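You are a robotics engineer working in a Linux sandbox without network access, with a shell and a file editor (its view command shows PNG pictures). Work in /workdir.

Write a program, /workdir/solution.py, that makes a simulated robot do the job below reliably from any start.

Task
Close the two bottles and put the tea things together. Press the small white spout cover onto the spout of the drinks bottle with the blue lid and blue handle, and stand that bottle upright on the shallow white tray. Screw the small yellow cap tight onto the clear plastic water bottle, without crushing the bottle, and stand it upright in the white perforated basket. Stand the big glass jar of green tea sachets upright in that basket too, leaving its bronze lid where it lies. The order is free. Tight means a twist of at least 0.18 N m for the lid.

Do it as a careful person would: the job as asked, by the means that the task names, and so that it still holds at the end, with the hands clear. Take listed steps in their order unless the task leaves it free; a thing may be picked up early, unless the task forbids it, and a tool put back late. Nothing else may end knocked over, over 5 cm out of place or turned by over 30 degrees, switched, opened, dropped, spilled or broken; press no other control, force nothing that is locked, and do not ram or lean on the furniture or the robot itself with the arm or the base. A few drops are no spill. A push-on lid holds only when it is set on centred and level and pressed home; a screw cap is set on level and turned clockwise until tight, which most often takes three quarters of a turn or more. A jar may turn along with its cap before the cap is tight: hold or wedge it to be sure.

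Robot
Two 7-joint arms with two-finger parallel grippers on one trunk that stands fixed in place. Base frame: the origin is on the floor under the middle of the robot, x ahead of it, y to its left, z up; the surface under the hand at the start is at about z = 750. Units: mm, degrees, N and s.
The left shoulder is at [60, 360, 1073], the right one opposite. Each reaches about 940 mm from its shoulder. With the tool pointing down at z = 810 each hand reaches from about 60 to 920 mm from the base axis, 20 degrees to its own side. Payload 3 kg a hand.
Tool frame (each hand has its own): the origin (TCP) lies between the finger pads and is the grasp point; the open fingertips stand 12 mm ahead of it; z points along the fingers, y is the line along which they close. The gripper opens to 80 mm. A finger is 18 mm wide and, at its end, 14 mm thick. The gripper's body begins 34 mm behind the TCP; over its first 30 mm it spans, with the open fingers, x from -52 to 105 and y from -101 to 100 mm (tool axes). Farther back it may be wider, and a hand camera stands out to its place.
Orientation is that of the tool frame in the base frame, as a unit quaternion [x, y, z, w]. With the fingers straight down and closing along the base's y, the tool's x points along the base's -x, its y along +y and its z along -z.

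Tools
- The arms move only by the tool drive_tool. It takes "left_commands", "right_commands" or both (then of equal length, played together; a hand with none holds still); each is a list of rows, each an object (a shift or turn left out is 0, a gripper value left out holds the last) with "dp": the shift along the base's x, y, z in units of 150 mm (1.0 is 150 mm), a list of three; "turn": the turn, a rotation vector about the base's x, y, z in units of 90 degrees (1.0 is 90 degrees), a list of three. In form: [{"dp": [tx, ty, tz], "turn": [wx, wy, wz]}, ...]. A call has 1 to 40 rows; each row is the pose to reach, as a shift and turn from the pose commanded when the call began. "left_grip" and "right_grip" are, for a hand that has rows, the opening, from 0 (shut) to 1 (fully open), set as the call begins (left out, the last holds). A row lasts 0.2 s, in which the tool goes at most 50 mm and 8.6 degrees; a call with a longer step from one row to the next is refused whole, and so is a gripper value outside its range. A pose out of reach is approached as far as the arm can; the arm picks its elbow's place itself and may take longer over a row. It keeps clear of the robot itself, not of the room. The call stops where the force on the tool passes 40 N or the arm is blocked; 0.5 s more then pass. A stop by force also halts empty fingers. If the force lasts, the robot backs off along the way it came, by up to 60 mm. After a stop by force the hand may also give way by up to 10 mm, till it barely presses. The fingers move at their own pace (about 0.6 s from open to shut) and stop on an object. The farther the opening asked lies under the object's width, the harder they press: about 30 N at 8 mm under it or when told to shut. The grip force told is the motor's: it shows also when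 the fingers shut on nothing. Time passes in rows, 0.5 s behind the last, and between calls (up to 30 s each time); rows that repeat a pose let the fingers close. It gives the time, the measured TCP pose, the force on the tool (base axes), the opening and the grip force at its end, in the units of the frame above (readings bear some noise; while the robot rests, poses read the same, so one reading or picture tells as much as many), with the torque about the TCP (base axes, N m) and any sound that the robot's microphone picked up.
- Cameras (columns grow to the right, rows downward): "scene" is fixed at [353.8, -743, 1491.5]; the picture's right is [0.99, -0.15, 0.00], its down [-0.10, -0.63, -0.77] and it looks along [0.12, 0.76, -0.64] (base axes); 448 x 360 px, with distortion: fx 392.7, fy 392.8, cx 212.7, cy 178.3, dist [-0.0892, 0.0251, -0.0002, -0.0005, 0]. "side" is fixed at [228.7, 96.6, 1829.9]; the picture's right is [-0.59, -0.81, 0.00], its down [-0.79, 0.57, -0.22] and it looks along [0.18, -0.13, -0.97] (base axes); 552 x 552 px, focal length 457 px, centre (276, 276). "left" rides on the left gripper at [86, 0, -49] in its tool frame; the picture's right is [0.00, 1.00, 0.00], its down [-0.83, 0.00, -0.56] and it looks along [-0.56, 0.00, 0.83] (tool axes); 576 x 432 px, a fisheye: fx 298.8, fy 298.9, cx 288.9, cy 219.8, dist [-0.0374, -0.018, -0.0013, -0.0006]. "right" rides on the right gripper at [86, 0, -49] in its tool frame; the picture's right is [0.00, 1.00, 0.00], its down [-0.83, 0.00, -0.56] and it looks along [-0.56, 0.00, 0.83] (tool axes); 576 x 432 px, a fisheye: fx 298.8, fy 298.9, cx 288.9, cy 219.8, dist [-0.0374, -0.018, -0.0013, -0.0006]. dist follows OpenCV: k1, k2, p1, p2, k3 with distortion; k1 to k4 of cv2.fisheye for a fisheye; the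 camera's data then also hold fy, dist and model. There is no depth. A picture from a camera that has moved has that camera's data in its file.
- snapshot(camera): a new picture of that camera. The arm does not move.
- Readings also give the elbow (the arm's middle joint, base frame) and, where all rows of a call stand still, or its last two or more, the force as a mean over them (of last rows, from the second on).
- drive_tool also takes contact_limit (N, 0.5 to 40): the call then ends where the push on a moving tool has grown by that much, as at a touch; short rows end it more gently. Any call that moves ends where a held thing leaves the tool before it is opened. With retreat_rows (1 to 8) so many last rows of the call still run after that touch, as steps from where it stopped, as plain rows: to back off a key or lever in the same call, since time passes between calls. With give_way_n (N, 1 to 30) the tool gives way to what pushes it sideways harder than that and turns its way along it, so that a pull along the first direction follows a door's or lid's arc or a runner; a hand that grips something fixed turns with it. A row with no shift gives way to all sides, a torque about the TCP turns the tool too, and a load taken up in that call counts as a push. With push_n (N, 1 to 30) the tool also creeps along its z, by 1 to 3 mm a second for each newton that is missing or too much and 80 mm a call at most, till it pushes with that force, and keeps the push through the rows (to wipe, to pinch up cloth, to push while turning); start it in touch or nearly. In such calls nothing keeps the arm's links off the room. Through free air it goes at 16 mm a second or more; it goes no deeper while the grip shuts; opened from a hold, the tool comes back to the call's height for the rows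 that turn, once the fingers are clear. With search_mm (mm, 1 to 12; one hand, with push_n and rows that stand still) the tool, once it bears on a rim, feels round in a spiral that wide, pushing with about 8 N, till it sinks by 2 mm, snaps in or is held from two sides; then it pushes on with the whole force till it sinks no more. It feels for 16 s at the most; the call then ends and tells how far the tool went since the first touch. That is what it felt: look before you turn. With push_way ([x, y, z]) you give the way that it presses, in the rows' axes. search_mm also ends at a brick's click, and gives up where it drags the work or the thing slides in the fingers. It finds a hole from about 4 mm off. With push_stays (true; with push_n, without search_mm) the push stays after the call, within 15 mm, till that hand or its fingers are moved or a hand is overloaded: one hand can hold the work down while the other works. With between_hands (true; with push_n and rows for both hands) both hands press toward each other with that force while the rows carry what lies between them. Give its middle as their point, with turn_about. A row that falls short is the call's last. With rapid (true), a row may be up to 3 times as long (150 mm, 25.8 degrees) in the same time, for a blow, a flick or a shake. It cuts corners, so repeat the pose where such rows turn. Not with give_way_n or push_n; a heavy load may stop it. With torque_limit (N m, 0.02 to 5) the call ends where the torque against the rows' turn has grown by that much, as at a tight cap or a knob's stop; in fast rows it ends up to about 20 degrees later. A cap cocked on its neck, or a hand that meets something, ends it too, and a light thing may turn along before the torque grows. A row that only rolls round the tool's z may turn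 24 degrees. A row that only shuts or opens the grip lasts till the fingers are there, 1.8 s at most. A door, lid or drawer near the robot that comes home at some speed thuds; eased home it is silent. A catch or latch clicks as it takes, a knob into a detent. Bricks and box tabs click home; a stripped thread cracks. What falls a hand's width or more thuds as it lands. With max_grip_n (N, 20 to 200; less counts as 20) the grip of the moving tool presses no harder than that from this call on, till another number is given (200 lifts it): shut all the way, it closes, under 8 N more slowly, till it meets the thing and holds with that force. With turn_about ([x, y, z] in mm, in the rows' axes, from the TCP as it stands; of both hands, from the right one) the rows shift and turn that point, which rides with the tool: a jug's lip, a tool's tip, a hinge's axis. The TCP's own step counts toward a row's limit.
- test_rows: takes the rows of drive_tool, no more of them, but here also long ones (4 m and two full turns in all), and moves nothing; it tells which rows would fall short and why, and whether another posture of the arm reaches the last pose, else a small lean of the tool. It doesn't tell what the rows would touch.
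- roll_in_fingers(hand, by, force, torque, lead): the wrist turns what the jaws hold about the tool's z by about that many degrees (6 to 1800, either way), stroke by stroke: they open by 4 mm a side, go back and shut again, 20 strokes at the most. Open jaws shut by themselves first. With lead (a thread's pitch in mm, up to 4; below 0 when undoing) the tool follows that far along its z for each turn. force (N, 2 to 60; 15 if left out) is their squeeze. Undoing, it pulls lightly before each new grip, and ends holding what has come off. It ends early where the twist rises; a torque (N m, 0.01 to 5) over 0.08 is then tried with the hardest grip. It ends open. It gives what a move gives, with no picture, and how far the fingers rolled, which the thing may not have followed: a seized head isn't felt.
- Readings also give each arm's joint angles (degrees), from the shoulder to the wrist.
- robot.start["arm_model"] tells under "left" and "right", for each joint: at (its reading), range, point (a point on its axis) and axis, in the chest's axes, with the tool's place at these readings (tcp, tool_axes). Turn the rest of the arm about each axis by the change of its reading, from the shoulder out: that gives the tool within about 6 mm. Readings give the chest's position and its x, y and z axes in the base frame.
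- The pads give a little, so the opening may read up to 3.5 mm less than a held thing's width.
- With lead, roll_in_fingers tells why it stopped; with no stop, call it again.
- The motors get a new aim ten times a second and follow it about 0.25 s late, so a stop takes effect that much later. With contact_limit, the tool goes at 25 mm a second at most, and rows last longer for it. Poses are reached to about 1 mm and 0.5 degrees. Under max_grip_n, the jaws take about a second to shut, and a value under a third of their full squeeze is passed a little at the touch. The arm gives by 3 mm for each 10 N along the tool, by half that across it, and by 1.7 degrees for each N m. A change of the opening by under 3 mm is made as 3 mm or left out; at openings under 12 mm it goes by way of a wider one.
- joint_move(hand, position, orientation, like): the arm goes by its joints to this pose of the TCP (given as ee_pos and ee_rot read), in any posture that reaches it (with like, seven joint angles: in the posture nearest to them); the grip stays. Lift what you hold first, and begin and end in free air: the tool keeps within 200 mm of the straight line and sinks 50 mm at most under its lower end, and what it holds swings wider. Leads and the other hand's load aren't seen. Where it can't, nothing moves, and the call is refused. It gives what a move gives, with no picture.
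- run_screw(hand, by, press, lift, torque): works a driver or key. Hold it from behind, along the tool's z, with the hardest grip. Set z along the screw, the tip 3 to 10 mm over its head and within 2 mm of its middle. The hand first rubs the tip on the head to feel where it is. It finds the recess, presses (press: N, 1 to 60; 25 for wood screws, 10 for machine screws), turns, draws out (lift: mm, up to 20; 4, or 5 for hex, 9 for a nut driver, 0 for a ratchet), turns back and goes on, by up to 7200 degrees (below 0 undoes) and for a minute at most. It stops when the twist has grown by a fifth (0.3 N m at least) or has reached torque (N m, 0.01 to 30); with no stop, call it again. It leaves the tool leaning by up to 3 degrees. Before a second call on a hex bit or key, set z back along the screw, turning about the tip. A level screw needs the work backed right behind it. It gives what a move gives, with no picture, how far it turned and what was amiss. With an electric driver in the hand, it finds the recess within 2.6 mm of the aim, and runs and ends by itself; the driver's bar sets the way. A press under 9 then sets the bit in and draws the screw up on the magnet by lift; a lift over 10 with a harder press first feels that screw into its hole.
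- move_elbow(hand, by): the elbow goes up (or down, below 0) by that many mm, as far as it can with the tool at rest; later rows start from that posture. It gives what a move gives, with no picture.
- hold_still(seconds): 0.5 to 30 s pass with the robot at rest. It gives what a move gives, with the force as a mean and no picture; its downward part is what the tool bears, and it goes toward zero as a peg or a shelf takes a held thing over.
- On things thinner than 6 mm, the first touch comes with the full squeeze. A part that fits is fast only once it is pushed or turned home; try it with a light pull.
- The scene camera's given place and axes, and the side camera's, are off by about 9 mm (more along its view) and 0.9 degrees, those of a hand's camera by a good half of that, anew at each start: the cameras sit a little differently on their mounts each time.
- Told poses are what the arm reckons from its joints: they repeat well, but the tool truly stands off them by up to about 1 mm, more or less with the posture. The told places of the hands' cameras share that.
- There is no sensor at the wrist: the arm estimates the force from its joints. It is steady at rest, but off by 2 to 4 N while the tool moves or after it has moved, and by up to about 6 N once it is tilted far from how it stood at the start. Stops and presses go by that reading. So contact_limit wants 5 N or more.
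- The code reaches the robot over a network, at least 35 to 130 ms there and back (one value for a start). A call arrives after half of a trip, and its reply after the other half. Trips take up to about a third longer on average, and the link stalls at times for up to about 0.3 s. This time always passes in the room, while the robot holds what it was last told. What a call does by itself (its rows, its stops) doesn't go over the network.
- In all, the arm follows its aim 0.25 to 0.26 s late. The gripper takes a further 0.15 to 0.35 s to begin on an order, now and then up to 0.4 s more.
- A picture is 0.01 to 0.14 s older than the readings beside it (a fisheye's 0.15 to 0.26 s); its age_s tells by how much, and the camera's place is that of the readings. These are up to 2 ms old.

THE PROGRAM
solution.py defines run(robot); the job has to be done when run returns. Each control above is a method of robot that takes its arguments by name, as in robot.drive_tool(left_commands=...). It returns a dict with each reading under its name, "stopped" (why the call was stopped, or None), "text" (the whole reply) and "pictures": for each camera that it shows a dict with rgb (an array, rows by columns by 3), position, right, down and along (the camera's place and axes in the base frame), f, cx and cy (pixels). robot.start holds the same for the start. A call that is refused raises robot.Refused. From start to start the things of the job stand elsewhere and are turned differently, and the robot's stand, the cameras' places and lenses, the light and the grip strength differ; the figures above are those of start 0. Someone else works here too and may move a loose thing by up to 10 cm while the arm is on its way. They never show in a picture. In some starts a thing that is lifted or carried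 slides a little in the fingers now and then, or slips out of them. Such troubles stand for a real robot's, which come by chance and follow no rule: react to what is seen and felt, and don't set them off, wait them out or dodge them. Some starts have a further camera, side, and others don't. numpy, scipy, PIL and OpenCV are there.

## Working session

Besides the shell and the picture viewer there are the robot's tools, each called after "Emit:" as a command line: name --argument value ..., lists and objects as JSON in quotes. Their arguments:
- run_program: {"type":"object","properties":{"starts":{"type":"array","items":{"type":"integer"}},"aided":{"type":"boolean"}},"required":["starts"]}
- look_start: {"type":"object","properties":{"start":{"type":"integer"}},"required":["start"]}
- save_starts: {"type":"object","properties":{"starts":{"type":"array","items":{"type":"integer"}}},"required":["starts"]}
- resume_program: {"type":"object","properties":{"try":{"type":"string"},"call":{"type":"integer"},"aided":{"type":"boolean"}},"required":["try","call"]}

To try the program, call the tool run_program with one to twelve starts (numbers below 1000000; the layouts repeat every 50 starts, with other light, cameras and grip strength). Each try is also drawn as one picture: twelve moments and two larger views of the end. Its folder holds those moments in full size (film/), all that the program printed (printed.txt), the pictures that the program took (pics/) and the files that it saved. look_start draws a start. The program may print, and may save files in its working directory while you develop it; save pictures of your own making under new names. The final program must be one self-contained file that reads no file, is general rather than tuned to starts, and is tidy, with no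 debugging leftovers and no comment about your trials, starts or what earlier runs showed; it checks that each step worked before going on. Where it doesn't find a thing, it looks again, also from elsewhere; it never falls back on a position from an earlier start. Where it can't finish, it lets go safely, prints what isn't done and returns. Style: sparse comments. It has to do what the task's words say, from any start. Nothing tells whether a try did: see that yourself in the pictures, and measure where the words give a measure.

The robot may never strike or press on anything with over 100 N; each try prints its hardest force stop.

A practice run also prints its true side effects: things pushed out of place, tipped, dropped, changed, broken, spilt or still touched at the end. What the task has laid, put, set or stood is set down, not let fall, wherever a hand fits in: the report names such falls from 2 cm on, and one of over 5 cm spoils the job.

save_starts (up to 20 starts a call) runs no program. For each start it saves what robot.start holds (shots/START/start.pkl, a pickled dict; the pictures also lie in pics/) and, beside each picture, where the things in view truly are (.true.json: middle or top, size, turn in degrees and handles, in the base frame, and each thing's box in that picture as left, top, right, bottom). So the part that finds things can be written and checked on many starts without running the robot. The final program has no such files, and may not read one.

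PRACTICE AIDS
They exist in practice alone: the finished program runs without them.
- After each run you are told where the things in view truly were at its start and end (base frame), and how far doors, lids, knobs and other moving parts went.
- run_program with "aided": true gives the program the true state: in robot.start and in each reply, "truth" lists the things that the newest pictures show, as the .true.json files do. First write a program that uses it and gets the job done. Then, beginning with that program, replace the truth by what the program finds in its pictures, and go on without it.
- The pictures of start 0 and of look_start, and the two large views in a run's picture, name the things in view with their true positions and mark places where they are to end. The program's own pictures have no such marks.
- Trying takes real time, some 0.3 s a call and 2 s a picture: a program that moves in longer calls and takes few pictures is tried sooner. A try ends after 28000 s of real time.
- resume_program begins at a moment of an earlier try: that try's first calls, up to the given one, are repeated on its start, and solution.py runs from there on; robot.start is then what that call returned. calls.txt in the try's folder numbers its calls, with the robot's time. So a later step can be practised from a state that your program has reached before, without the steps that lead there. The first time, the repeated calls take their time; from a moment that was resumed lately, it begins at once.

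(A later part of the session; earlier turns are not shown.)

```bash
cd /workdir; grep -E "STEP|SETBACK|MOVED|STOP|LOST|transfer|set down|confirm|see jar|HEARD" runs/030_start116/log.txt | cut -c1-210 | sed -n 4,50p; echo; grep -E "STEP|SETBACK|transfer" runs/030_start110/log.txt | cut -c1-150 | head -5
```

```text
[37|102] set down water True [ 0.5 -0.6  1.5  0.1 -0.2] 25.9
[62|174] STOP the twist at the wrist rose to the torque asked for
[90|235]   see jar [753.8 -89.8]   score 2.23 [2.2] [-1.2 -0.8] 
[90|235] STEP stand the jar in the basket
[90|235] transfer jar right [30.  0.  1.] [30.  0.  1.] [753.8 -89.8] [ 410.1 -103.4]
[92|243]   see jar [758.1 -87.7]   score 1.43 [3.1 1.3] 
[96|256] MOVED big glass jar [759.0, -87.0, 850.0] -> [397.0, -106.0, 812.0] yaw -85.0 -168.0 tilt 86 L [259.7, 529.9, 1149.4] R [390.7, -69.9, 1065.8]
[96|256] STOP stopped in row 32 (right hand): the held thing left the tool; the commanded pose is now the measured one
[96|256] LOST right [ 390.7  -69.9 1065.8   29.9    0.1] F [2.0, 0.0, 0.1] M [0.02, 0.42, 0.19] gap 0.0 gf 30.2 q [-10 -27  47 138  22  63  -6] stopped in row 32 (right hand): the held thing left the tool; the 
[99|259] SETBACK the jar didn't arrive: stopped in row 32 (right hand): the held thing left the tool; the commanded pose is now the measured one ~~~~~~~~~~^^^^^^^^^^^^^^^^^^^
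[116|299]   see jar [438.3 -81.2]   score 0.96 [0.8 1.  1.  0.8 0.6 0.9 0.6] [46.3 24.8] 
[129|336]   see jar [438.6 -80.3]   score 0.84 [0.7 0.8 0.8 0.8 0.6 0.7 0.5] [46.6 25.7] 
[145|381]   see jar [420.9 -84.9]   score 0.66 [0.7 0.6 0.6 0.6 0.4 0.6 0.5] [28.9 21.1] 
[145|381] STEP stand the jar in the basket
[145|381] transfer jar left [-30.   0.  -1.] [-30.   0.  -1.] [ 409.9 -104.2] [ 402.7 -126.6]
[147|388]   see jar [399.6 -87.8]   score 0.64 [ 7.6 18.2] 
[147|388] SETBACK the jar isn't where it was thing = self.eyes.look(hand, name)
[170|444]   see jar [ 455.6 -110. ]   score 0.89 [0.8 0.8 0.8 0.6 0.9 0.7 0.5] [63.6 -4. ] 
[183|478]   see jar [437.8 -54.7]   score 0.88 [0.7 0.8 0.9 0.8 0.6 0.8 0.5] [45.8 51.3] 
[199|521]   see jar [419.1 -89.4]   score 0.62 [0.6 0.6 0.6 0.5 0.6 0.6 0.5] [27.1 16.6] 
[199|521] STEP stand the water bottle in the basket
[199|521] transfer water left [-135.   40.    0.] [-90.  40.   0.] [ 574.4 -156.2] [396.5 -13.3]
[206|542]   confirm basket 0.35 0.35 15.0 [-0.5 -3.2  0.   0.4  0. ]
[207|543] STOP stopped in row 6 (left hand): the force on the tool passed its limit at 48 N (the readings are from after the stop); the commanded pose is now the measured one
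[208|545] set down water True [  4.9   2.6 101.2   0.3   0.4] 31.3
[209|546] set down water True [  4.9   2.2 101.3   0.4   0.4] 31.3
[212|558] set down water False [ 0.3 -0.2 -6.6 -0.  -0.1] 31.3
[213|560] MOVED lid [575.0, -156.0, 961.0] -> [573.0, -161.0, 960.0] yaw 0.0 0.0 tilt 0 L [574.4, -155.8, 956.4] R [259.9, -529.7, 1150.5]
[214|562] SETBACK something is in the way under the water ~~~~~~~~~~~~~^^^^^^^^^^^^^^^^^^^^^^^^^^^^^^^^^^^^^^^^^^^^^^
[237|615]   see jar [438.  -82.8]   score 0.91 [0.7 0.9 0.9 0.6 0.6 0.9 0.9] [46.  23.2] 
[247|643]   see jar [437.  -84.1]   score 0.87 [0.7 0.9 0.9 0.9 0.6 0.5 0.7] [45.  21.9] 
[263|687]   see jar [423.1 -92.9]   score 0.63 [0.6 0.5 0.5 0.6 0.4 0.6 0.5] [31.1 13.1] 
[263|687] STEP stand the water bottle in the basket
[263|687] transfer water left [-135.   40.    0.] [-90.  40.   0.] [ 573.5 -161.1] [396.5 -13.1]
[270|707]   confirm basket 0.36 0.36 14.0 [-0.1 -4.7  0.  -0.2  0. ]
[271|709] STOP stopped in row 6 (left hand): the force on the tool passed its limit at 46 N (the readings are from after the stop); the commanded pose is now the measured one
[272|710] set down water True [  4.2   3.1 108.3   0.2   0.6] 30.8
[273|711] set down water True [  4.1   3.  108.3   0.2   0.6] 30.8
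[276|723] set down water True [-0.2 -0.1  0.3 -0.1  0.1] 30.8
[278|726] SETBACK something is in the way under the water ~~~~~~~~~~~~~^^^^^^^^^^^^^^^^^^^^^^^^^^^^^^^^^^^^^^^^^^^^^^
[301|781]   see jar [ 455.5 -110.6]   score 0.86 [0.7 0.8 0.8 0.6 0.9 0.8 0.6] [63.5 -4.6] 
[311|809]   see jar [437.2 -84.1]   score 0.89 [0.7 0.7 0.8 0.9 0.6 0.5 0.8] [45.2 21.9] 
[327|856]   see jar [443.6 -82.3]   score 0.63 [0.6 0.5 0.6 0.6 0.5 0.5 0.6] [51.6 23.7] 
[327|856] STEP stand the drinks bottle on the tray
[327|856] transfer blue right [30.  0.  0.] [30.  0.  0.] [ 740.6 -278.4] [418.  216.3]
[335|879]   confirm tray 0.47 0.47 24.0 [ 1.2 -1.4  0.   0.9  0. ]
[337|884] set down blue True [ 0.2  0.5  0.1 -0.2 -0.1] 10.5

[30|60] STEP screw the cap tight onto the water bottle
[30|60] transfer water left [15. 40.  0.] [-15.  40.   0.] [941.4 230.2] [598.  317.5]
[37|90] SETBACK there is no way to carry the water ~~~~~~~~~~~~~^^^^^^^^^^^^^^^^^
[54|131] STEP screw the cap tight onto the water bottle
[54|131] transfer water left [-150.  -50.    0.] [-150.  -50.    0.] [942.4 230.5] [598.  317.5]
```

View /workdir/runs/030_start116/film.png

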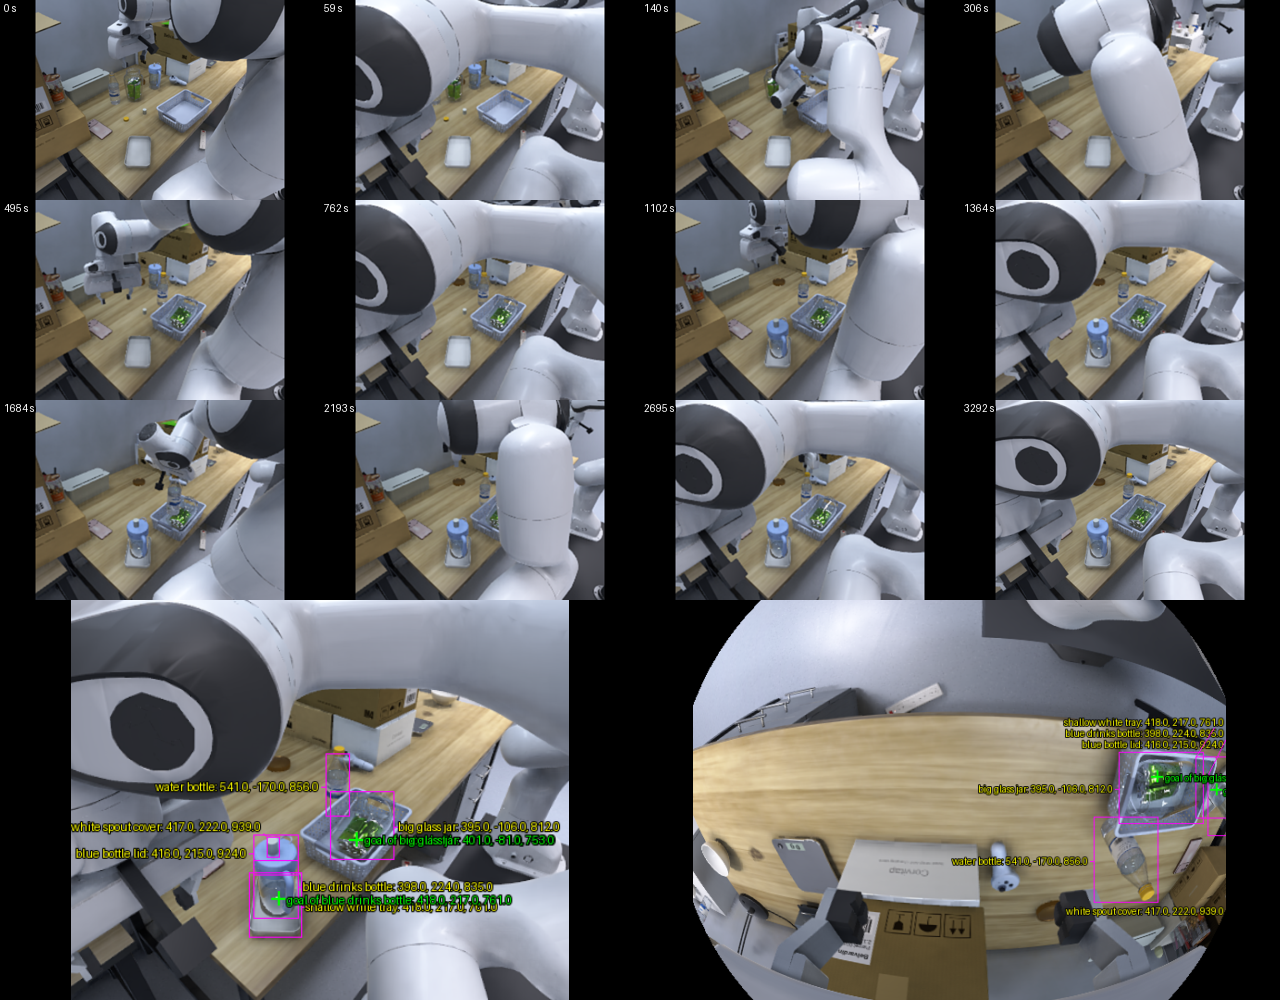

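```bash
cd /workdir && wc -l src/* && cat src/40_job.py
```

```text
  293 src/10_geom.py
  303 src/20_rig.py
   90 src/25_view.py
   88 src/27_outline.py
   71 src/28_calib.py
  339 src/30_eyes.py
  586 src/40_job.py
 1770 total


# How things are taken: (height of the TCP, opening beforehand, width held, greatest lean).
GRIPS = {
    "water": (207, 58, 28, 70),
    "capped": (213, 60, 31, 40),
    "jar": (187, 30, 4.6, 30),
    "blue": (186, 40, 11, 30),
    "covered": (196, 46, 23, 20),
    "cap": (14, 54, 31, 40),
    "cover": (25, 46, 23, 40),
}
CLOSED = {"water": "capped", "blue": "covered"}
HEADINGS = np.arange(-210, 91, 15)
HOLD_Z, HOLD_LEAN, HOLD_WIDTH = TABLE + 132, 80.0, 61.0
CAP_SEAT, COVER_TOP, WATCH_Z = 206.5, LID_Z + 31, TABLE + 330
TIGHT = 0.3
# The change of lean that topples a cap or cover on, by its tilt; the first and last lean to raise a bottle.
SWINGS = {"cap": {90: 45, 180: 76}, "cover": {90: 76, 180: 60}}
LOW_LEANS = (-46, -30, -15, 0, 15, 30)
RAISING = [(-60, 30), (-45, 45), (-30, 60), (40, -50), (30, -60)]


def spread(spots, apart, most):
    """The first few spots that lie apart from one another."""
    kept = []
    for spot in spots:
        if all(np.linalg.norm(spot - other) > apart for other in kept):
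            kept.append(spot)
            if len(kept) == most:
                break
    return kept


def look_height(pose):
    """How far over a grasp the hand stops to look; leaning forward lowers its camera."""
    return HOVER + np.clip(pose[..., 4], 0, 30)


class Job:
    def __init__(self, robot):
        self.world = World()
        self.things = self.world.things
        self.rig = Rig(robot, self.world)
        self.eyes = Eyes(self.rig)
        self.done, self.missing = set(), []
        self.load = {}
        Rec.job = self  #D

    def grip_of(self, name):
        return GRIPS[CLOSED[name] if name in CLOSED and self.things[name].closed else name]

    def ways(self, hand, name):
        """Ways to take a thing: (heading, lean, side of the jar's rim)."""
        lean = self.grip_of(name)[3]
        leans = LOW_LEANS if self.things[name].tilt else np.arange(-lean, lean + 1, 10)
        return mesh(HEADINGS * SIDE[hand], leans, (-1, 1) if name == "jar" else (0,))

    def grasp_pose(self, thing, way):
        az, lean, side = np.moveaxis(way, -1, 0)
        xy = thing.xy + thing.grip + JAR_RIM * side[..., None] * heading(az + 90)
        height, tips = self.grip_of(thing.name)[0], heading(np.abs(lean)) @ (12, 9)
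        if thing.tilt == 90:
            height, az = ROUND[thing.name][0][0], az - wrap(az - thing.yaw, 90 if thing.name in BORE else 180)
        elif thing.tilt:
            height = WAIST[thing.name]
        return make_pose(xy, thing.foot + np.maximum(height, tips + 2), az, lean)

    def rate_ways(self, hand, thing, ways, **context):
        poses = self.grasp_pose(thing, ways)
        cost = self.rig.rate(hand, poses, self.grip_of(thing.name)[1], look_height(poses), **context)
        cost[np.abs(poses[:, 3] - ways[:, 0]) > 8] = np.inf
        return cost + np.abs(ways[:, 1]) / 25 + np.abs(ways[:, 0] + 30 * SIDE[hand]) / 200

    def straight_way(self, hand, thing, **context):
        """The least cost of taking a thing straight from above, and the way."""
        ways = mesh(HEADINGS * SIDE[hand], [0], [0])
        cost = self.rate_ways(hand, thing, ways, target=thing.name, **context)
        return cost.min(), ways[cost.argmin()]

    def landing(self, name, goal, turn):
        thing = self.things[name]
        return Thing(name, goal.xy, thing.yaw + turn, goal.foot, turned(thing.grip, turn), thing.closed, thing.tilt)

    def pairings(self, thing, ways, over):
        """Which way of taking goes with which way of setting down, to keep the thing as it is or turn it over."""
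        turn, swing, side = np.moveaxis(ways - ways[:, None], -1, 0)
        if not over:
            return (swing == 0) & (side == 0) & (np.abs(turn) < 140)
        upward = swing * np.round(heading(ways[:, :1] - thing.yaw)[..., 0]) if thing.tilt == 90 else np.abs(swing)
        return upward >= SWINGS[thing.name][thing.tilt]

    def plan_transfer(self, name, goals, over=False):
        """The best hand, way to take, way to set down and goal; None if there is none."""
        rig, thing, solids = self.rig, self.things[name], self.world.solids([name])
        best = (np.inf, None)
        for hand in HANDS:
            ways = self.ways(hand, name)
            pick = self.rate_ways(hand, thing, ways, target=name)
            if not np.isfinite(pick).any():
                continue
            turn, paired = ways[:, 0] - ways[:, :1], self.pairings(thing, ways, over)
            for goal in goals:
                place = self.rate_ways(hand, goal, ways, solids=solids)
                pairs = np.where(paired, pick[:, None] + place + np.abs(turn) / 150, np.inf)
                for _ in range(5):
                    i, j = np.unravel_index(pairs.argmin(), pairs.shape)
                    if pairs[i, j] >= best[0]:
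                        break
                    start = self.grasp_pose(thing, ways[i])
                    end = self.grasp_pose(self.landing(name, goal, turn[i, j]), ways[j])
                    effort = rig.carry_route(hand, name, start, end, rig.postures(hand, start[None])[0][0], 0.95)[1]
                    if pairs[i, j] + effort / 300 < best[0]:
                        best = (pairs[i, j] + effort / 300, (hand, ways[i], ways[j], goal))
                    if np.isfinite(effort):
                        break
                    near = [(np.abs(ways - ways[k]) <= (30, 10, 0)).all(1) for k in (i, j)]
                    pairs[np.ix_(*near)] = np.inf
        return best[1]

    def holds(self, hand, name):
        lying = name in BORE and name in self.things and self.things[name].tilt == 90
        widths = [self.grip_of(name)[2]] + ([2 * WAIST[name]] if lying else [])
        return any(abs(self.rig.gap(hand) - width) < 3.6 for width in widths)

    def let_go(self, hand, name):
        self.rig.grip(hand, self.grip_of(name)[1])
        self.load.pop(hand, None)
        self.rig.move(hand, self.rig.pose(hand) + UP * HOVER)

    def take(self, hand, name, way):
        rig, known = self.rig, self.things[name]
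        grasp = self.grasp_pose(known, way)
        rig.tried.append((hand, grasp))
        rig.travel(hand, grasp + UP * look_height(grasp), self.grip_of(name)[1], onward=[grasp], target=name)
        for _ in range(2 if name in BORE and way[1] <= 10 else 1):
            thing = self.eyes.look(hand, name)
            reverse = thing.tilt == 90 and abs(wrap(thing.yaw - known.yaw)) > 90
            if np.linalg.norm(thing.xy - known.xy) > 20 or thing.tilt != known.tilt or reverse:
                raise Setback(f"the {name} has moved or turned over")
            grasp = self.grasp_pose(thing, way)
            if np.linalg.norm((rig.pose(hand) - grasp - UP * 34)[:3]) > 1.0:
                rig.move(hand, grasp + UP * 34, self.grip_of(name)[1], within=1.0)
        if not rig.feel(hand, grasp):
            rig.grip(hand, 0, max_grip_n=200)
            if self.holds(hand, name):
                self.load[hand] = name
                return grasp
        self.let_go(hand, name)
        raise Setback(f"the {name} wasn't gripped")

    def set_down(self, hand, name, end, slack=np.inf):
        """Lower the thing by feel and let go, unless it meets something higher up than the slack allows."""
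        rig = self.rig
        if rig.pose(hand)[2] > end[2] + 36:
            rig.glide(hand, [end + UP * 32], 12)
        for limit in (5, 9):
            touched = rig.feel(hand, end - UP * 6, limit, 3)
            note('set down', name, touched, rig.pose(hand) - end, rig.gap(hand))  #D
            if rig.pose(hand)[2] < end[2] + 6:
                break
        held = self.holds(hand, name)
        if held and rig.pose(hand)[2] > end[2] + slack:
            raise Setback(f"something is in the way under the {name}")
        self.things[name].foot = self.world.floor(self.things[name].xy)
        self.let_go(hand, name)
        if not held:
            raise Setback(f"the {name} slipped out of the fingers")

    def carry(self, hand, name, route):
        """Carry the held thing along the route, keeping track of where it is."""
        rig, thing, start = self.rig, self.things[name], self.rig.pose(hand)
        stopped = rig.glide(hand, route)
        now = rig.pose(hand)
        turn = now[3] - start[3]
        there = Thing(name, now[:2] + turned(thing.xy - start[:2], turn), foot=thing.foot + now[2] - start[2])
        self.things[name] = self.landing(name, there, turn)
        if stopped or not self.holds(hand, name):
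            st(rig, hand, 'LOST'); Rec.tag = 'lost'; rig.robot.snapshot(camera=hand); tr(name)  #D
            raise Setback(f"the {name} didn't arrive: {stopped}")

    def transfer(self, name, plan, box=None):
        """Carry out the plan; if that fails, the thing goes back to where it was."""
        rig, (hand, way, last, goal) = self.rig, plan
        note('transfer', name, hand, way, last, self.things[name].xy, goal.xy)  #D
        grasp = self.take(hand, name, way)
        end = self.grasp_pose(self.landing(name, goal, last[0] - way[0]), last)
        route = rig.carry_route(hand, name, grasp, end)[0]
        if route is None:
            self.let_go(hand, name)
            raise Setback(f"there is no way to carry the {name}")
        self.done.discard(name)
        try:
            self.carry(hand, name, route)
            if box:
                self.eyes.confirm(hand, box)
            self.set_down(hand, name, end, 13 if box == "tray" else 28)
        except Setback:
            if self.holds(hand, name):
                back = route[np.linalg.norm(route - rig.pose(hand), axis=1).argmin()::-1]
                with suppress(Setback):
                    self.carry(hand, name, back + UP * np.maximum(rig.pose(hand)[2] - back[:, 2:3], 0))
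                self.set_down(hand, name, np.r_[rig.pose(hand)[:2], grasp[2], rig.pose(hand)[3:]])
            elif hand in self.load:
                self.let_go(hand, name)
            raise
        if last[1] != way[1]:
            self.things[name] = Thing(name, goal.xy, end[3] + 180 * (last[1] < way[1]), tilt=self.things[name].tilt - 90)
        rig.park(hand)

    def plan_relay(self, name, goals, over):
        """A transfer to a spot from which one of the goals can be reached."""
        thing = self.things[name]
        spots, spare = self.world.free_spots(ROUND[name][0][0] + 10, [name], 30)
        detour = np.linalg.norm(spots - thing.xy, axis=1) + np.linalg.norm(spots - goals[0].xy, axis=1)
        cost = np.linalg.norm(spots - (560, 0), axis=1) + detour - 2 * np.minimum(spare, 60)
        for spot in spread(spots[np.argsort(cost)], 60, 10):
            plan = self.plan_transfer(name, [Thing(name, spot)])
            if plan:
                self.things[name] = self.landing(name, plan[3], plan[2][0] - plan[1][0])
                onward = self.plan_transfer(name, goals, over)
                self.things[name] = thing
                if onward:
                    return plan
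        return None

    def move_thing(self, name, goals, box=None, over=False):
        """Carry it to one of the goals, by way of a spot in between where no hand reaches both."""
        for _ in range(3 if goals else 0):
            plan = self.plan_transfer(name, goals, over)
            if plan:
                return self.transfer(name, plan, box)
            plan = self.plan_relay(name, goals, over)
            if plan:
                self.transfer(name, plan)
            elif not (name in BORE and self.make_room(self.things[name].xy)):
                break
        raise Setback(f"the {name} can't be carried there now")

    def make_room(self, xy):
        """Carry the nearest bottle or jar away from this place; False if none is in the way."""
        distance, name = min((np.linalg.norm(self.things[name].xy - xy) - ROUND[name][0][0], name)
                             for name in ("jar", *PARTS) if name in self.things)
        thing = self.things[name]
        if distance > 130 or thing.tilt or self.inside(name, "basket"):
            return False
        spots, spare = self.world.free_spots(ROUND[name][0][0] + 10, [name])
        cost = np.linalg.norm(spots - thing.xy, axis=1) + 4 * np.maximum(240 - np.linalg.norm(spots - xy, axis=1), 0)
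        self.move_thing(name, [Thing(name, spot) for spot in spread(spots[np.argsort(cost)], 60, 6)])
        return True

    def inside(self, name, box):
        return (name in self.things and box in self.things
                and self.things[box].contains(self.things[name].xy, 0.8 * ROUND[name][0][0]))

    def slots(self, name, box):
        holder = self.things[box]
        foot = TABLE + BOXES[box][3]
        if box == "tray":
            return [Thing(name, holder.xy, foot=foot)]
        mate, offset = {"jar": ("water", 45), "water": ("jar", 69)}[name]
        sides = [-np.sign(holder.local(self.things[mate].xy)[0])] if self.inside(mate, box) else (-1, 1)
        return [Thing(name, holder.xy + s * offset * heading(holder.yaw), foot=foot) for s in sides]

    def put_in(self, name, box):
        self.move_thing(name, self.slots(name, box), box)
        self.done.add(name)

    def hold_pose(self, xy, az, back=0.0, rise=0.0):
        return make_pose(xy - (3 + back) * heading(az), HOLD_Z + rise, az, HOLD_LEAN)

    def stations(self, spots, bias):
        """Ways to work on the water bottle at these spots, best first: (spot, holder, its heading, the other's)."""
        rig, solids, cap = self.rig, self.world.solids(["water"]), self.things.get("cap")
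        options = []
        if cap:
            bias = bias + 4 * np.clip(1 - (np.linalg.norm(spots - cap.xy, axis=1) - 140) / 50, 0, 2)

        def fetching(hand, *extra):
            return self.straight_way(hand, cap, solids=self.world.solids(["cap", "water"], extra))[0] if cap else 0

        unhindered = {hand: fetching(hand) for hand in HANDS}
        for holder in HANDS:
            if unhindered[OTHER[holder]] < np.inf:
                grid = mesh(np.arange(len(spots)), -SIDE[holder] * np.arange(20, 121, 20))
                k, az = grid[:, 0].astype(int), grid[:, 1]
                cost = sum(rig.rate(holder, self.hold_pose(spots[k], az, back, rise), 80, 20, solids=solids)
                           for back, rise in ((0, 0), (20, 0), (65, 65))) * 0.7
                cost += bias[k] + np.abs(np.abs(az) - 85) / 60 + unhindered[OTHER[holder]] / 2
                options += [(c, i, holder, a) for c, i, a in zip(cost, k, az) if np.isfinite(c)]
        for _, i, holder, az in sorted(options)[:120]:
            hand = OTHER[holder]
            posture = rig.postures(holder, self.hold_pose(spots[i], az)[None])[0][0]
            turns = np.arange(-180, 61, 30) * SIDE[hand]
            cost = rig.rate(hand, make_pose(spots[i], TABLE + 218, turns), 50, 80, solids=solids, other=posture)
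            sweep = np.convolve(cost, np.ones(5), "valid") + np.abs(turns[2:-2] + 60 * SIDE[hand]) / 100
            sweep += rig.rate(hand, make_pose(spots[i], WATCH_Z, turns[2:-2] - 45), 50, 5, solids=solids, other=posture)
            allowed = np.inf if len(spots) == 1 else max(2.5, unhindered[hand] + 0.5)
            if sweep.min() < np.inf and fetching(hand, Thing("water", spots[i])) < allowed:
                yield spots[i], holder, az, turns[2:-2][sweep.argmin()] - 45

    def station(self):
        """Bring the water bottle to where one hand can hold it while the other screws."""
        for _ in range(3):
            here = self.things["water"].xy
            for station in self.stations(here[None], np.zeros(1)):
                return station
            spots, spare = self.world.free_spots(33, ["water"], 25)
            bias = np.linalg.norm(spots - here, axis=1) / 150 + np.clip(1 - spare / 60, 0, 1)
            spots = spread((station[0] for station in self.stations(spots, bias)), 45, 4)
            if not spots:
                break
            self.move_thing("water", [Thing("water", spot) for spot in spots])
        raise Setback("there is no room to work on the water bottle")

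    def roomy_spots(self, name, near, hands):
        """Spots where one of the hands can take the cap or cover straight from above, the nearest first."""
        spots, spare = self.world.free_spots(45, [name])
        cost = np.linalg.norm(spots - near, axis=1) - 3 * np.minimum(spare, 100)
        for spot in spread(spots[np.argsort(cost)], 50, 20):
            if any(self.straight_way(hand, Thing(name, spot))[0] < 2 for hand in hands):
                yield Thing(name, spot)

    def lay_ready(self, name, hands, without=()):
        """Shift the cap or cover, if need be, to where one of the hands can take it straight from above."""
        part, solids = self.things[name], self.world.solids([name, *without])
        if all(self.straight_way(hand, part, solids=solids)[0] == np.inf for hand in hands):
            self.move_thing(name, list(islice(self.roomy_spots(name, part.xy, hands), 4)))

    def fetch(self, hand, name):
        """Pick up the cap or the cover."""
        cost, way = self.straight_way(hand, self.things[name])
        if cost == np.inf:
            raise Setback(f"the {name} can't be reached now")
        grasp = self.take(hand, name, way)
        self.rig.move(hand, grasp + UP * HOVER)
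        del self.things[name]

    def put_back(self, hand, name):
        """Set the held cap or cover down on the table."""
        thing = next(self.roomy_spots(name, self.rig.pose(hand)[:2], [hand]), None)
        if thing is None:
            raise Setback(f"there is no room to put the {name} down")
        end = self.grasp_pose(thing, self.straight_way(hand, thing)[1])
        self.rig.travel(hand, end + UP * HOVER, onward=[end])
        self.things[name] = thing
        self.set_down(hand, name, end)

    def turn_over(self, name):
        """Give a fallen cap or cover a quarter turn toward upright."""
        self.move_thing(name, list(islice(self.roomy_spots(name, self.things[name].xy, HANDS), 12)), over=True)

    def raising(self, bottle, way, last, shift):
        """The poses that raise a lying bottle by its top, shifting the hand toward its foot."""
        start, leans = self.grasp_pose(bottle, way), np.linspace(way[1], last, 13)
        cos, sin = heading(np.abs(leans - way[1])).T
        z = bottle.foot + (start[2] - bottle.foot) * cos + WAIST[bottle.name] * sin
        return make_pose(start[:2] - shift * (1 - cos[:, None]) * heading(bottle.yaw), z, start[3], leans)

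    def plan_raising(self, bottle):
        """The best hand, way to take, last lean and shift."""
        rig, options = self.rig, []
        solids, gap = self.world.solids([bottle.name]), self.grip_of(bottle.name)[1]
        for hand, (first, last), shift in product(HANDS, RAISING, (30, 90, 150)):
            for az in HEADINGS * SIDE[hand]:
                if abs(wrap(az + 180 * (last < first) - bottle.yaw)) < 8:
                    plan = hand, np.array([az, first, 0]), last, shift
                    path = self.raising(bottle, *plan[1:])
                    ends = path[[0, -1]]
                    options.append((rig.rate(hand, ends, gap, look_height(ends), solids=solids).sum(), plan, path))
        for cost, plan, path in sorted(options, key=lambda option: option[0]):
            q, poses, ok = rig.follow(plan[0], path[1:], path[0], rig.postures(plan[0], path[:1])[0][0])
            if cost < np.inf and ok and rig.clearance(plan[0], q, poses, gap, solids=solids).min() > 6:
                return plan
        raise Setback(f"there is no room to raise the {bottle.name}")

    def raise_bottle(self, name):
        rig, bottle = self.rig, self.things[name]
        hand, way, last, shift = self.plan_raising(bottle)
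        note('raising', name, bottle.xy, bottle.yaw, hand, way, last, shift)  #D
        self.take(hand, name, way)
        path = self.raising(self.things[name], way, last, shift)
        rig.glide(hand, path + UP * 5, 10)
        st(rig, hand, 'raised'); tr(name)  #D
        self.things[name] = Thing(name, path[-1, :2], foot=bottle.foot, closed=bottle.closed)
        self.set_down(hand, name, path[-1])

    def seat(self, hand, name, onto, az, top, seat):
        """Lower the held cap or cover over the neck or spout, whose top and seat are given."""
        rig, depth = self.rig, GRIPS[name][0]
        for _ in range(3):
            for rise in (50, 14):
                thing = self.things[onto]
                rig.move(hand, make_pose(thing.xy + thing.grip, thing.foot + top + depth + rise, az), within=1.0)
                thing = self.eyes.look(hand, onto)
                slide = self.eyes.slide(name, depth)
            pose = make_pose(thing.xy + thing.grip - slide[:2], thing.foot + depth - slide[2], az)
            rig.move(hand, pose + UP * (top + 5), within=0.5)
            rig.feel(hand, pose + UP * (seat - 4), 5, 2)
            note('seat', name, rig.pose(hand)[2] - pose[2] - seat, slide)  #D
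            if rig.pose(hand)[2] - pose[2] > (top + seat) / 2:
                rig.stay(hand, 5, push_n=6, search_mm=4)
                note('searched', rig.pose(hand) - pose - UP * seat)  #D
            if not self.holds(hand, name):
                raise Setback(f"the {name} slipped out of the fingers")
            if rig.pose(hand)[2] - pose[2] < seat + 3:
                return
            rig.move(hand, rig.pose(hand) + UP * 15)
        raise Setback(f"the {name} doesn't go on")

    @contextmanager
    def steadying(self, holder, az):
        """One hand holds the water bottle lightly round its shoulder, watched by the other."""
        rig, hand = self.rig, OTHER[holder]
        before = self.eyes.look(hand, "water").xy
        onward = [self.hold_pose(before, az, back) for back in (20, 0)]
        rig.travel(holder, self.hold_pose(before, az, 65, 65), 80, onward=onward, target="water")
        xy = self.eyes.look(hand, "water").xy
        try:
            rig.move(holder, self.hold_pose(xy, az, 20), step=15)
            rig.feel(holder, self.hold_pose(xy, az))
            width = rig.grip(holder, 0, max_grip_n=20)
            st(rig, holder, 'hold')  #D
            if abs(width - HOLD_WIDTH) > 8:
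                raise Setback("the water bottle wasn't gripped")
            yield
        finally:
            rig.grip(holder, 80, max_grip_n=200)
            rig.move(holder, [self.hold_pose(xy, az, 20), self.hold_pose(xy, az, 65, 65)], step=15)

    def tighten(self, hand):
        """Screw the seated cap down, then turn on until the holding hand feels that it is tight."""
        rig, holder = self.rig, OTHER[hand]
        rig.stay(hand, 5, push_n=5)
        del self.load[hand]
        self.things["water"].closed = True
        try:
            reply = rig.call("roll_in_fingers", hand=hand, by=900, force=15, torque=TIGHT, lead=3)
            note('rolled', reply.get('fingers rolled'), reply['stopped'], rig.heard); tr('cap', 'water')  #D
            rig.grip(hand, 0, max_grip_n=200)
            rest = rig.twist(holder)
            for _ in range(8):
                rig.drive(hand, [rig.pose(hand) - [0, 0, 0, 3, 0]] * 5)
                note('twist', rest - rig.twist(holder), rig.twist(hand), rig.pose(hand), rig.gap(hand))  #D
                if rest - rig.twist(holder) > TIGHT:
                    return
            raise Setback("the cap didn't get tight")
        finally:
            self.let_go(hand, "cap")

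    def screw_cap(self):
        rig = self.rig
        if self.things["water"].closed:
            self.things.pop("cap", None)
        else:
            self.lay_ready("cap", HANDS, ["water"])
        _, holder, hold_az, az = self.station()
        hand, bottle = OTHER[holder], self.things["water"]
        note('station', self.things['water'].xy, holder, hold_az, az)  #D
        if not bottle.closed:
            self.fetch(hand, "cap")
        rig.tried += [(holder, self.hold_pose(bottle.xy, hold_az)), (hand, make_pose(bottle.xy, WATCH_Z, az))]
        rig.travel(hand, make_pose(bottle.xy, WATCH_Z, az))
        with self.steadying(holder, hold_az):
            if hand in self.load:
                self.seat(hand, "cap", "water", az, MOUTH_Z, CAP_SEAT)
            else:
                self.take(hand, "water", np.array([az, 0, 0]))
            self.tighten(hand)
        if self.eyes.look(hand, "water").closed:
            self.done.add("cap")
        tr('cap', 'water')  #D

    def press_home(self, hand):
        """Press on the cover with the shut fingertips, harder and harder, until it snaps."""
        rig, bottle = self.rig, self.things["blue"]
        touch = make_pose(bottle.xy + bottle.grip, bottle.foot + COVER_TOP + 12, rig.pose(hand)[3])
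        rig.grip(hand, 0)
        rig.move(hand, touch + UP * 14, within=1.0)
        rig.feel(hand, touch - UP * 6, 6, 2)
        st(rig, hand, f'touch {touch}'); tr('cover')  #D
        for force in (15, 22, 30):
            if "snap" not in rig.heard:
                rig.stay(hand, 8, push_n=force)
                st(rig, hand, f'push{force} {rig.heard}'); tr('cover')  #D
        for step in (1, 3):
            if "snap" not in rig.heard:
                rig.feel(hand, rig.pose(hand) - UP * 16, 39, step)
                st(rig, hand, f'hard{step} {rig.heard}'); tr('cover')  #D
        rig.move(hand, touch + UP * 45)
        rig.grip(hand, 46)

    def press_cover(self):
        rig, bottle = self.rig, self.things["blue"]
        ways = {hand: self.straight_way(hand, bottle) for hand in HANDS}
        hands = [hand for hand in HANDS if ways[hand][0] < np.inf]
        if not hands:
            raise Setback("no hand reaches the spout")
        if bottle.closed:
            hand = min(hands, key=lambda h: ways[h][0])
        else:
            self.lay_ready("cover", hands)
            hand = min(hands, key=lambda h: ways[h][0] + self.straight_way(h, self.things["cover"])[0])
            note('cover', hand, ways[hand])  #D
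            self.fetch(hand, "cover")
            rig.heard = ""
        grasp = self.grasp_pose(bottle, ways[hand][1])
        rig.tried.append((hand, grasp))
        rig.travel(hand, grasp + UP * 80, onward=[grasp + UP * 10], target="blue")
        if hand in self.load:
            self.seat(hand, "cover", "blue", grasp[3], SPOUT_Z, LID_Z)
            self.let_go(hand, "cover")
        if self.eyes.look(hand, "blue").closed and "snap" not in rig.heard:
            self.press_home(hand)
        if not self.eyes.look(hand, "blue").closed or "snap" not in rig.heard:
            raise Setback("the cover didn't snap on")
        self.done.add("cover")

    def steps(self):
        """Each part of the job: (what it is, whether it is done, whether it may begin, how it is done)."""
        def known(*names):
            return all(name in self.things and not self.things[name].tilt for name in names)

        def fallen(name):
            act = self.raise_bottle if name in PARTS else self.turn_over
            return f"stand up the fallen {name}", False, True, lambda: act(name)

        def closing(text, part, bottle, ready, act):
            ready = ready and known(bottle) and (self.things[bottle].closed or known(part))
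            return text, part in self.done, ready, act

        def standing(text, name, box, ready):
            stands = name in self.done and name not in self.missing and self.inside(name, box)
            return text, stands, ready and known(name, box), lambda: self.put_in(name, box)

        return [
            *(fallen(name) for name, thing in self.things.items() if thing.tilt),
            closing("screw the cap tight onto the water bottle", "cap", "water", True, self.screw_cap),
            standing("stand the jar in the basket", "jar", "basket", True),
            standing("stand the water bottle in the basket", "water", "basket", "cap" in self.done),
            standing("stand the drinks bottle on the tray", "blue", "tray", True),
            closing("press the cover onto the spout", "cover", "blue", self.inside("blue", "tray"), self.press_cover),
        ]

    def clear_hands(self):
        """Put down a loose part that a hand still holds, and withdraw both hands."""
        for hand in sorted(HANDS, key=lambda h: -self.rig.pose(h)[2]):
            if hand in self.load:
                name = self.load[hand]
                if name in BORE and self.holds(hand, name):
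                    self.put_back(hand, name)
                self.load.pop(hand, None)
            self.rig.park(hand)

    def survey(self):
        names = [*BOXES, "jar", *PARTS]
        names += [part for name, part in PARTS.items() if not (name in self.things and self.things[name].closed)]
        self.missing = self.eyes.survey(names)

    def run(self):
        tries = Counter()
        while tries["clear the hands"] < 4:
            text = "clear the hands"
            try:
                if self.things:
                    self.clear_hands()
                self.survey()
                todo = [(tries[text] // 2, k, text, act) for k, (text, done, ready, act) in enumerate(self.steps())
                        if ready and not done and tries[text] < 9]
                if not todo:
                    break
                _, _, text, act = min(todo)
                note('STEP', text)  #D
                act()
            except Setback as why:
                note('SETBACK', why, _tb.format_exc().splitlines()[-4].strip())  #D
                print(f"setback ({text}): {why}")
            tries[text] += 1
        for text, done, _, _ in self.steps():
            if not done:
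                print("not done:", text)


def run(robot):
    robot = Rec(robot)  #D
    Job(robot).run()
```

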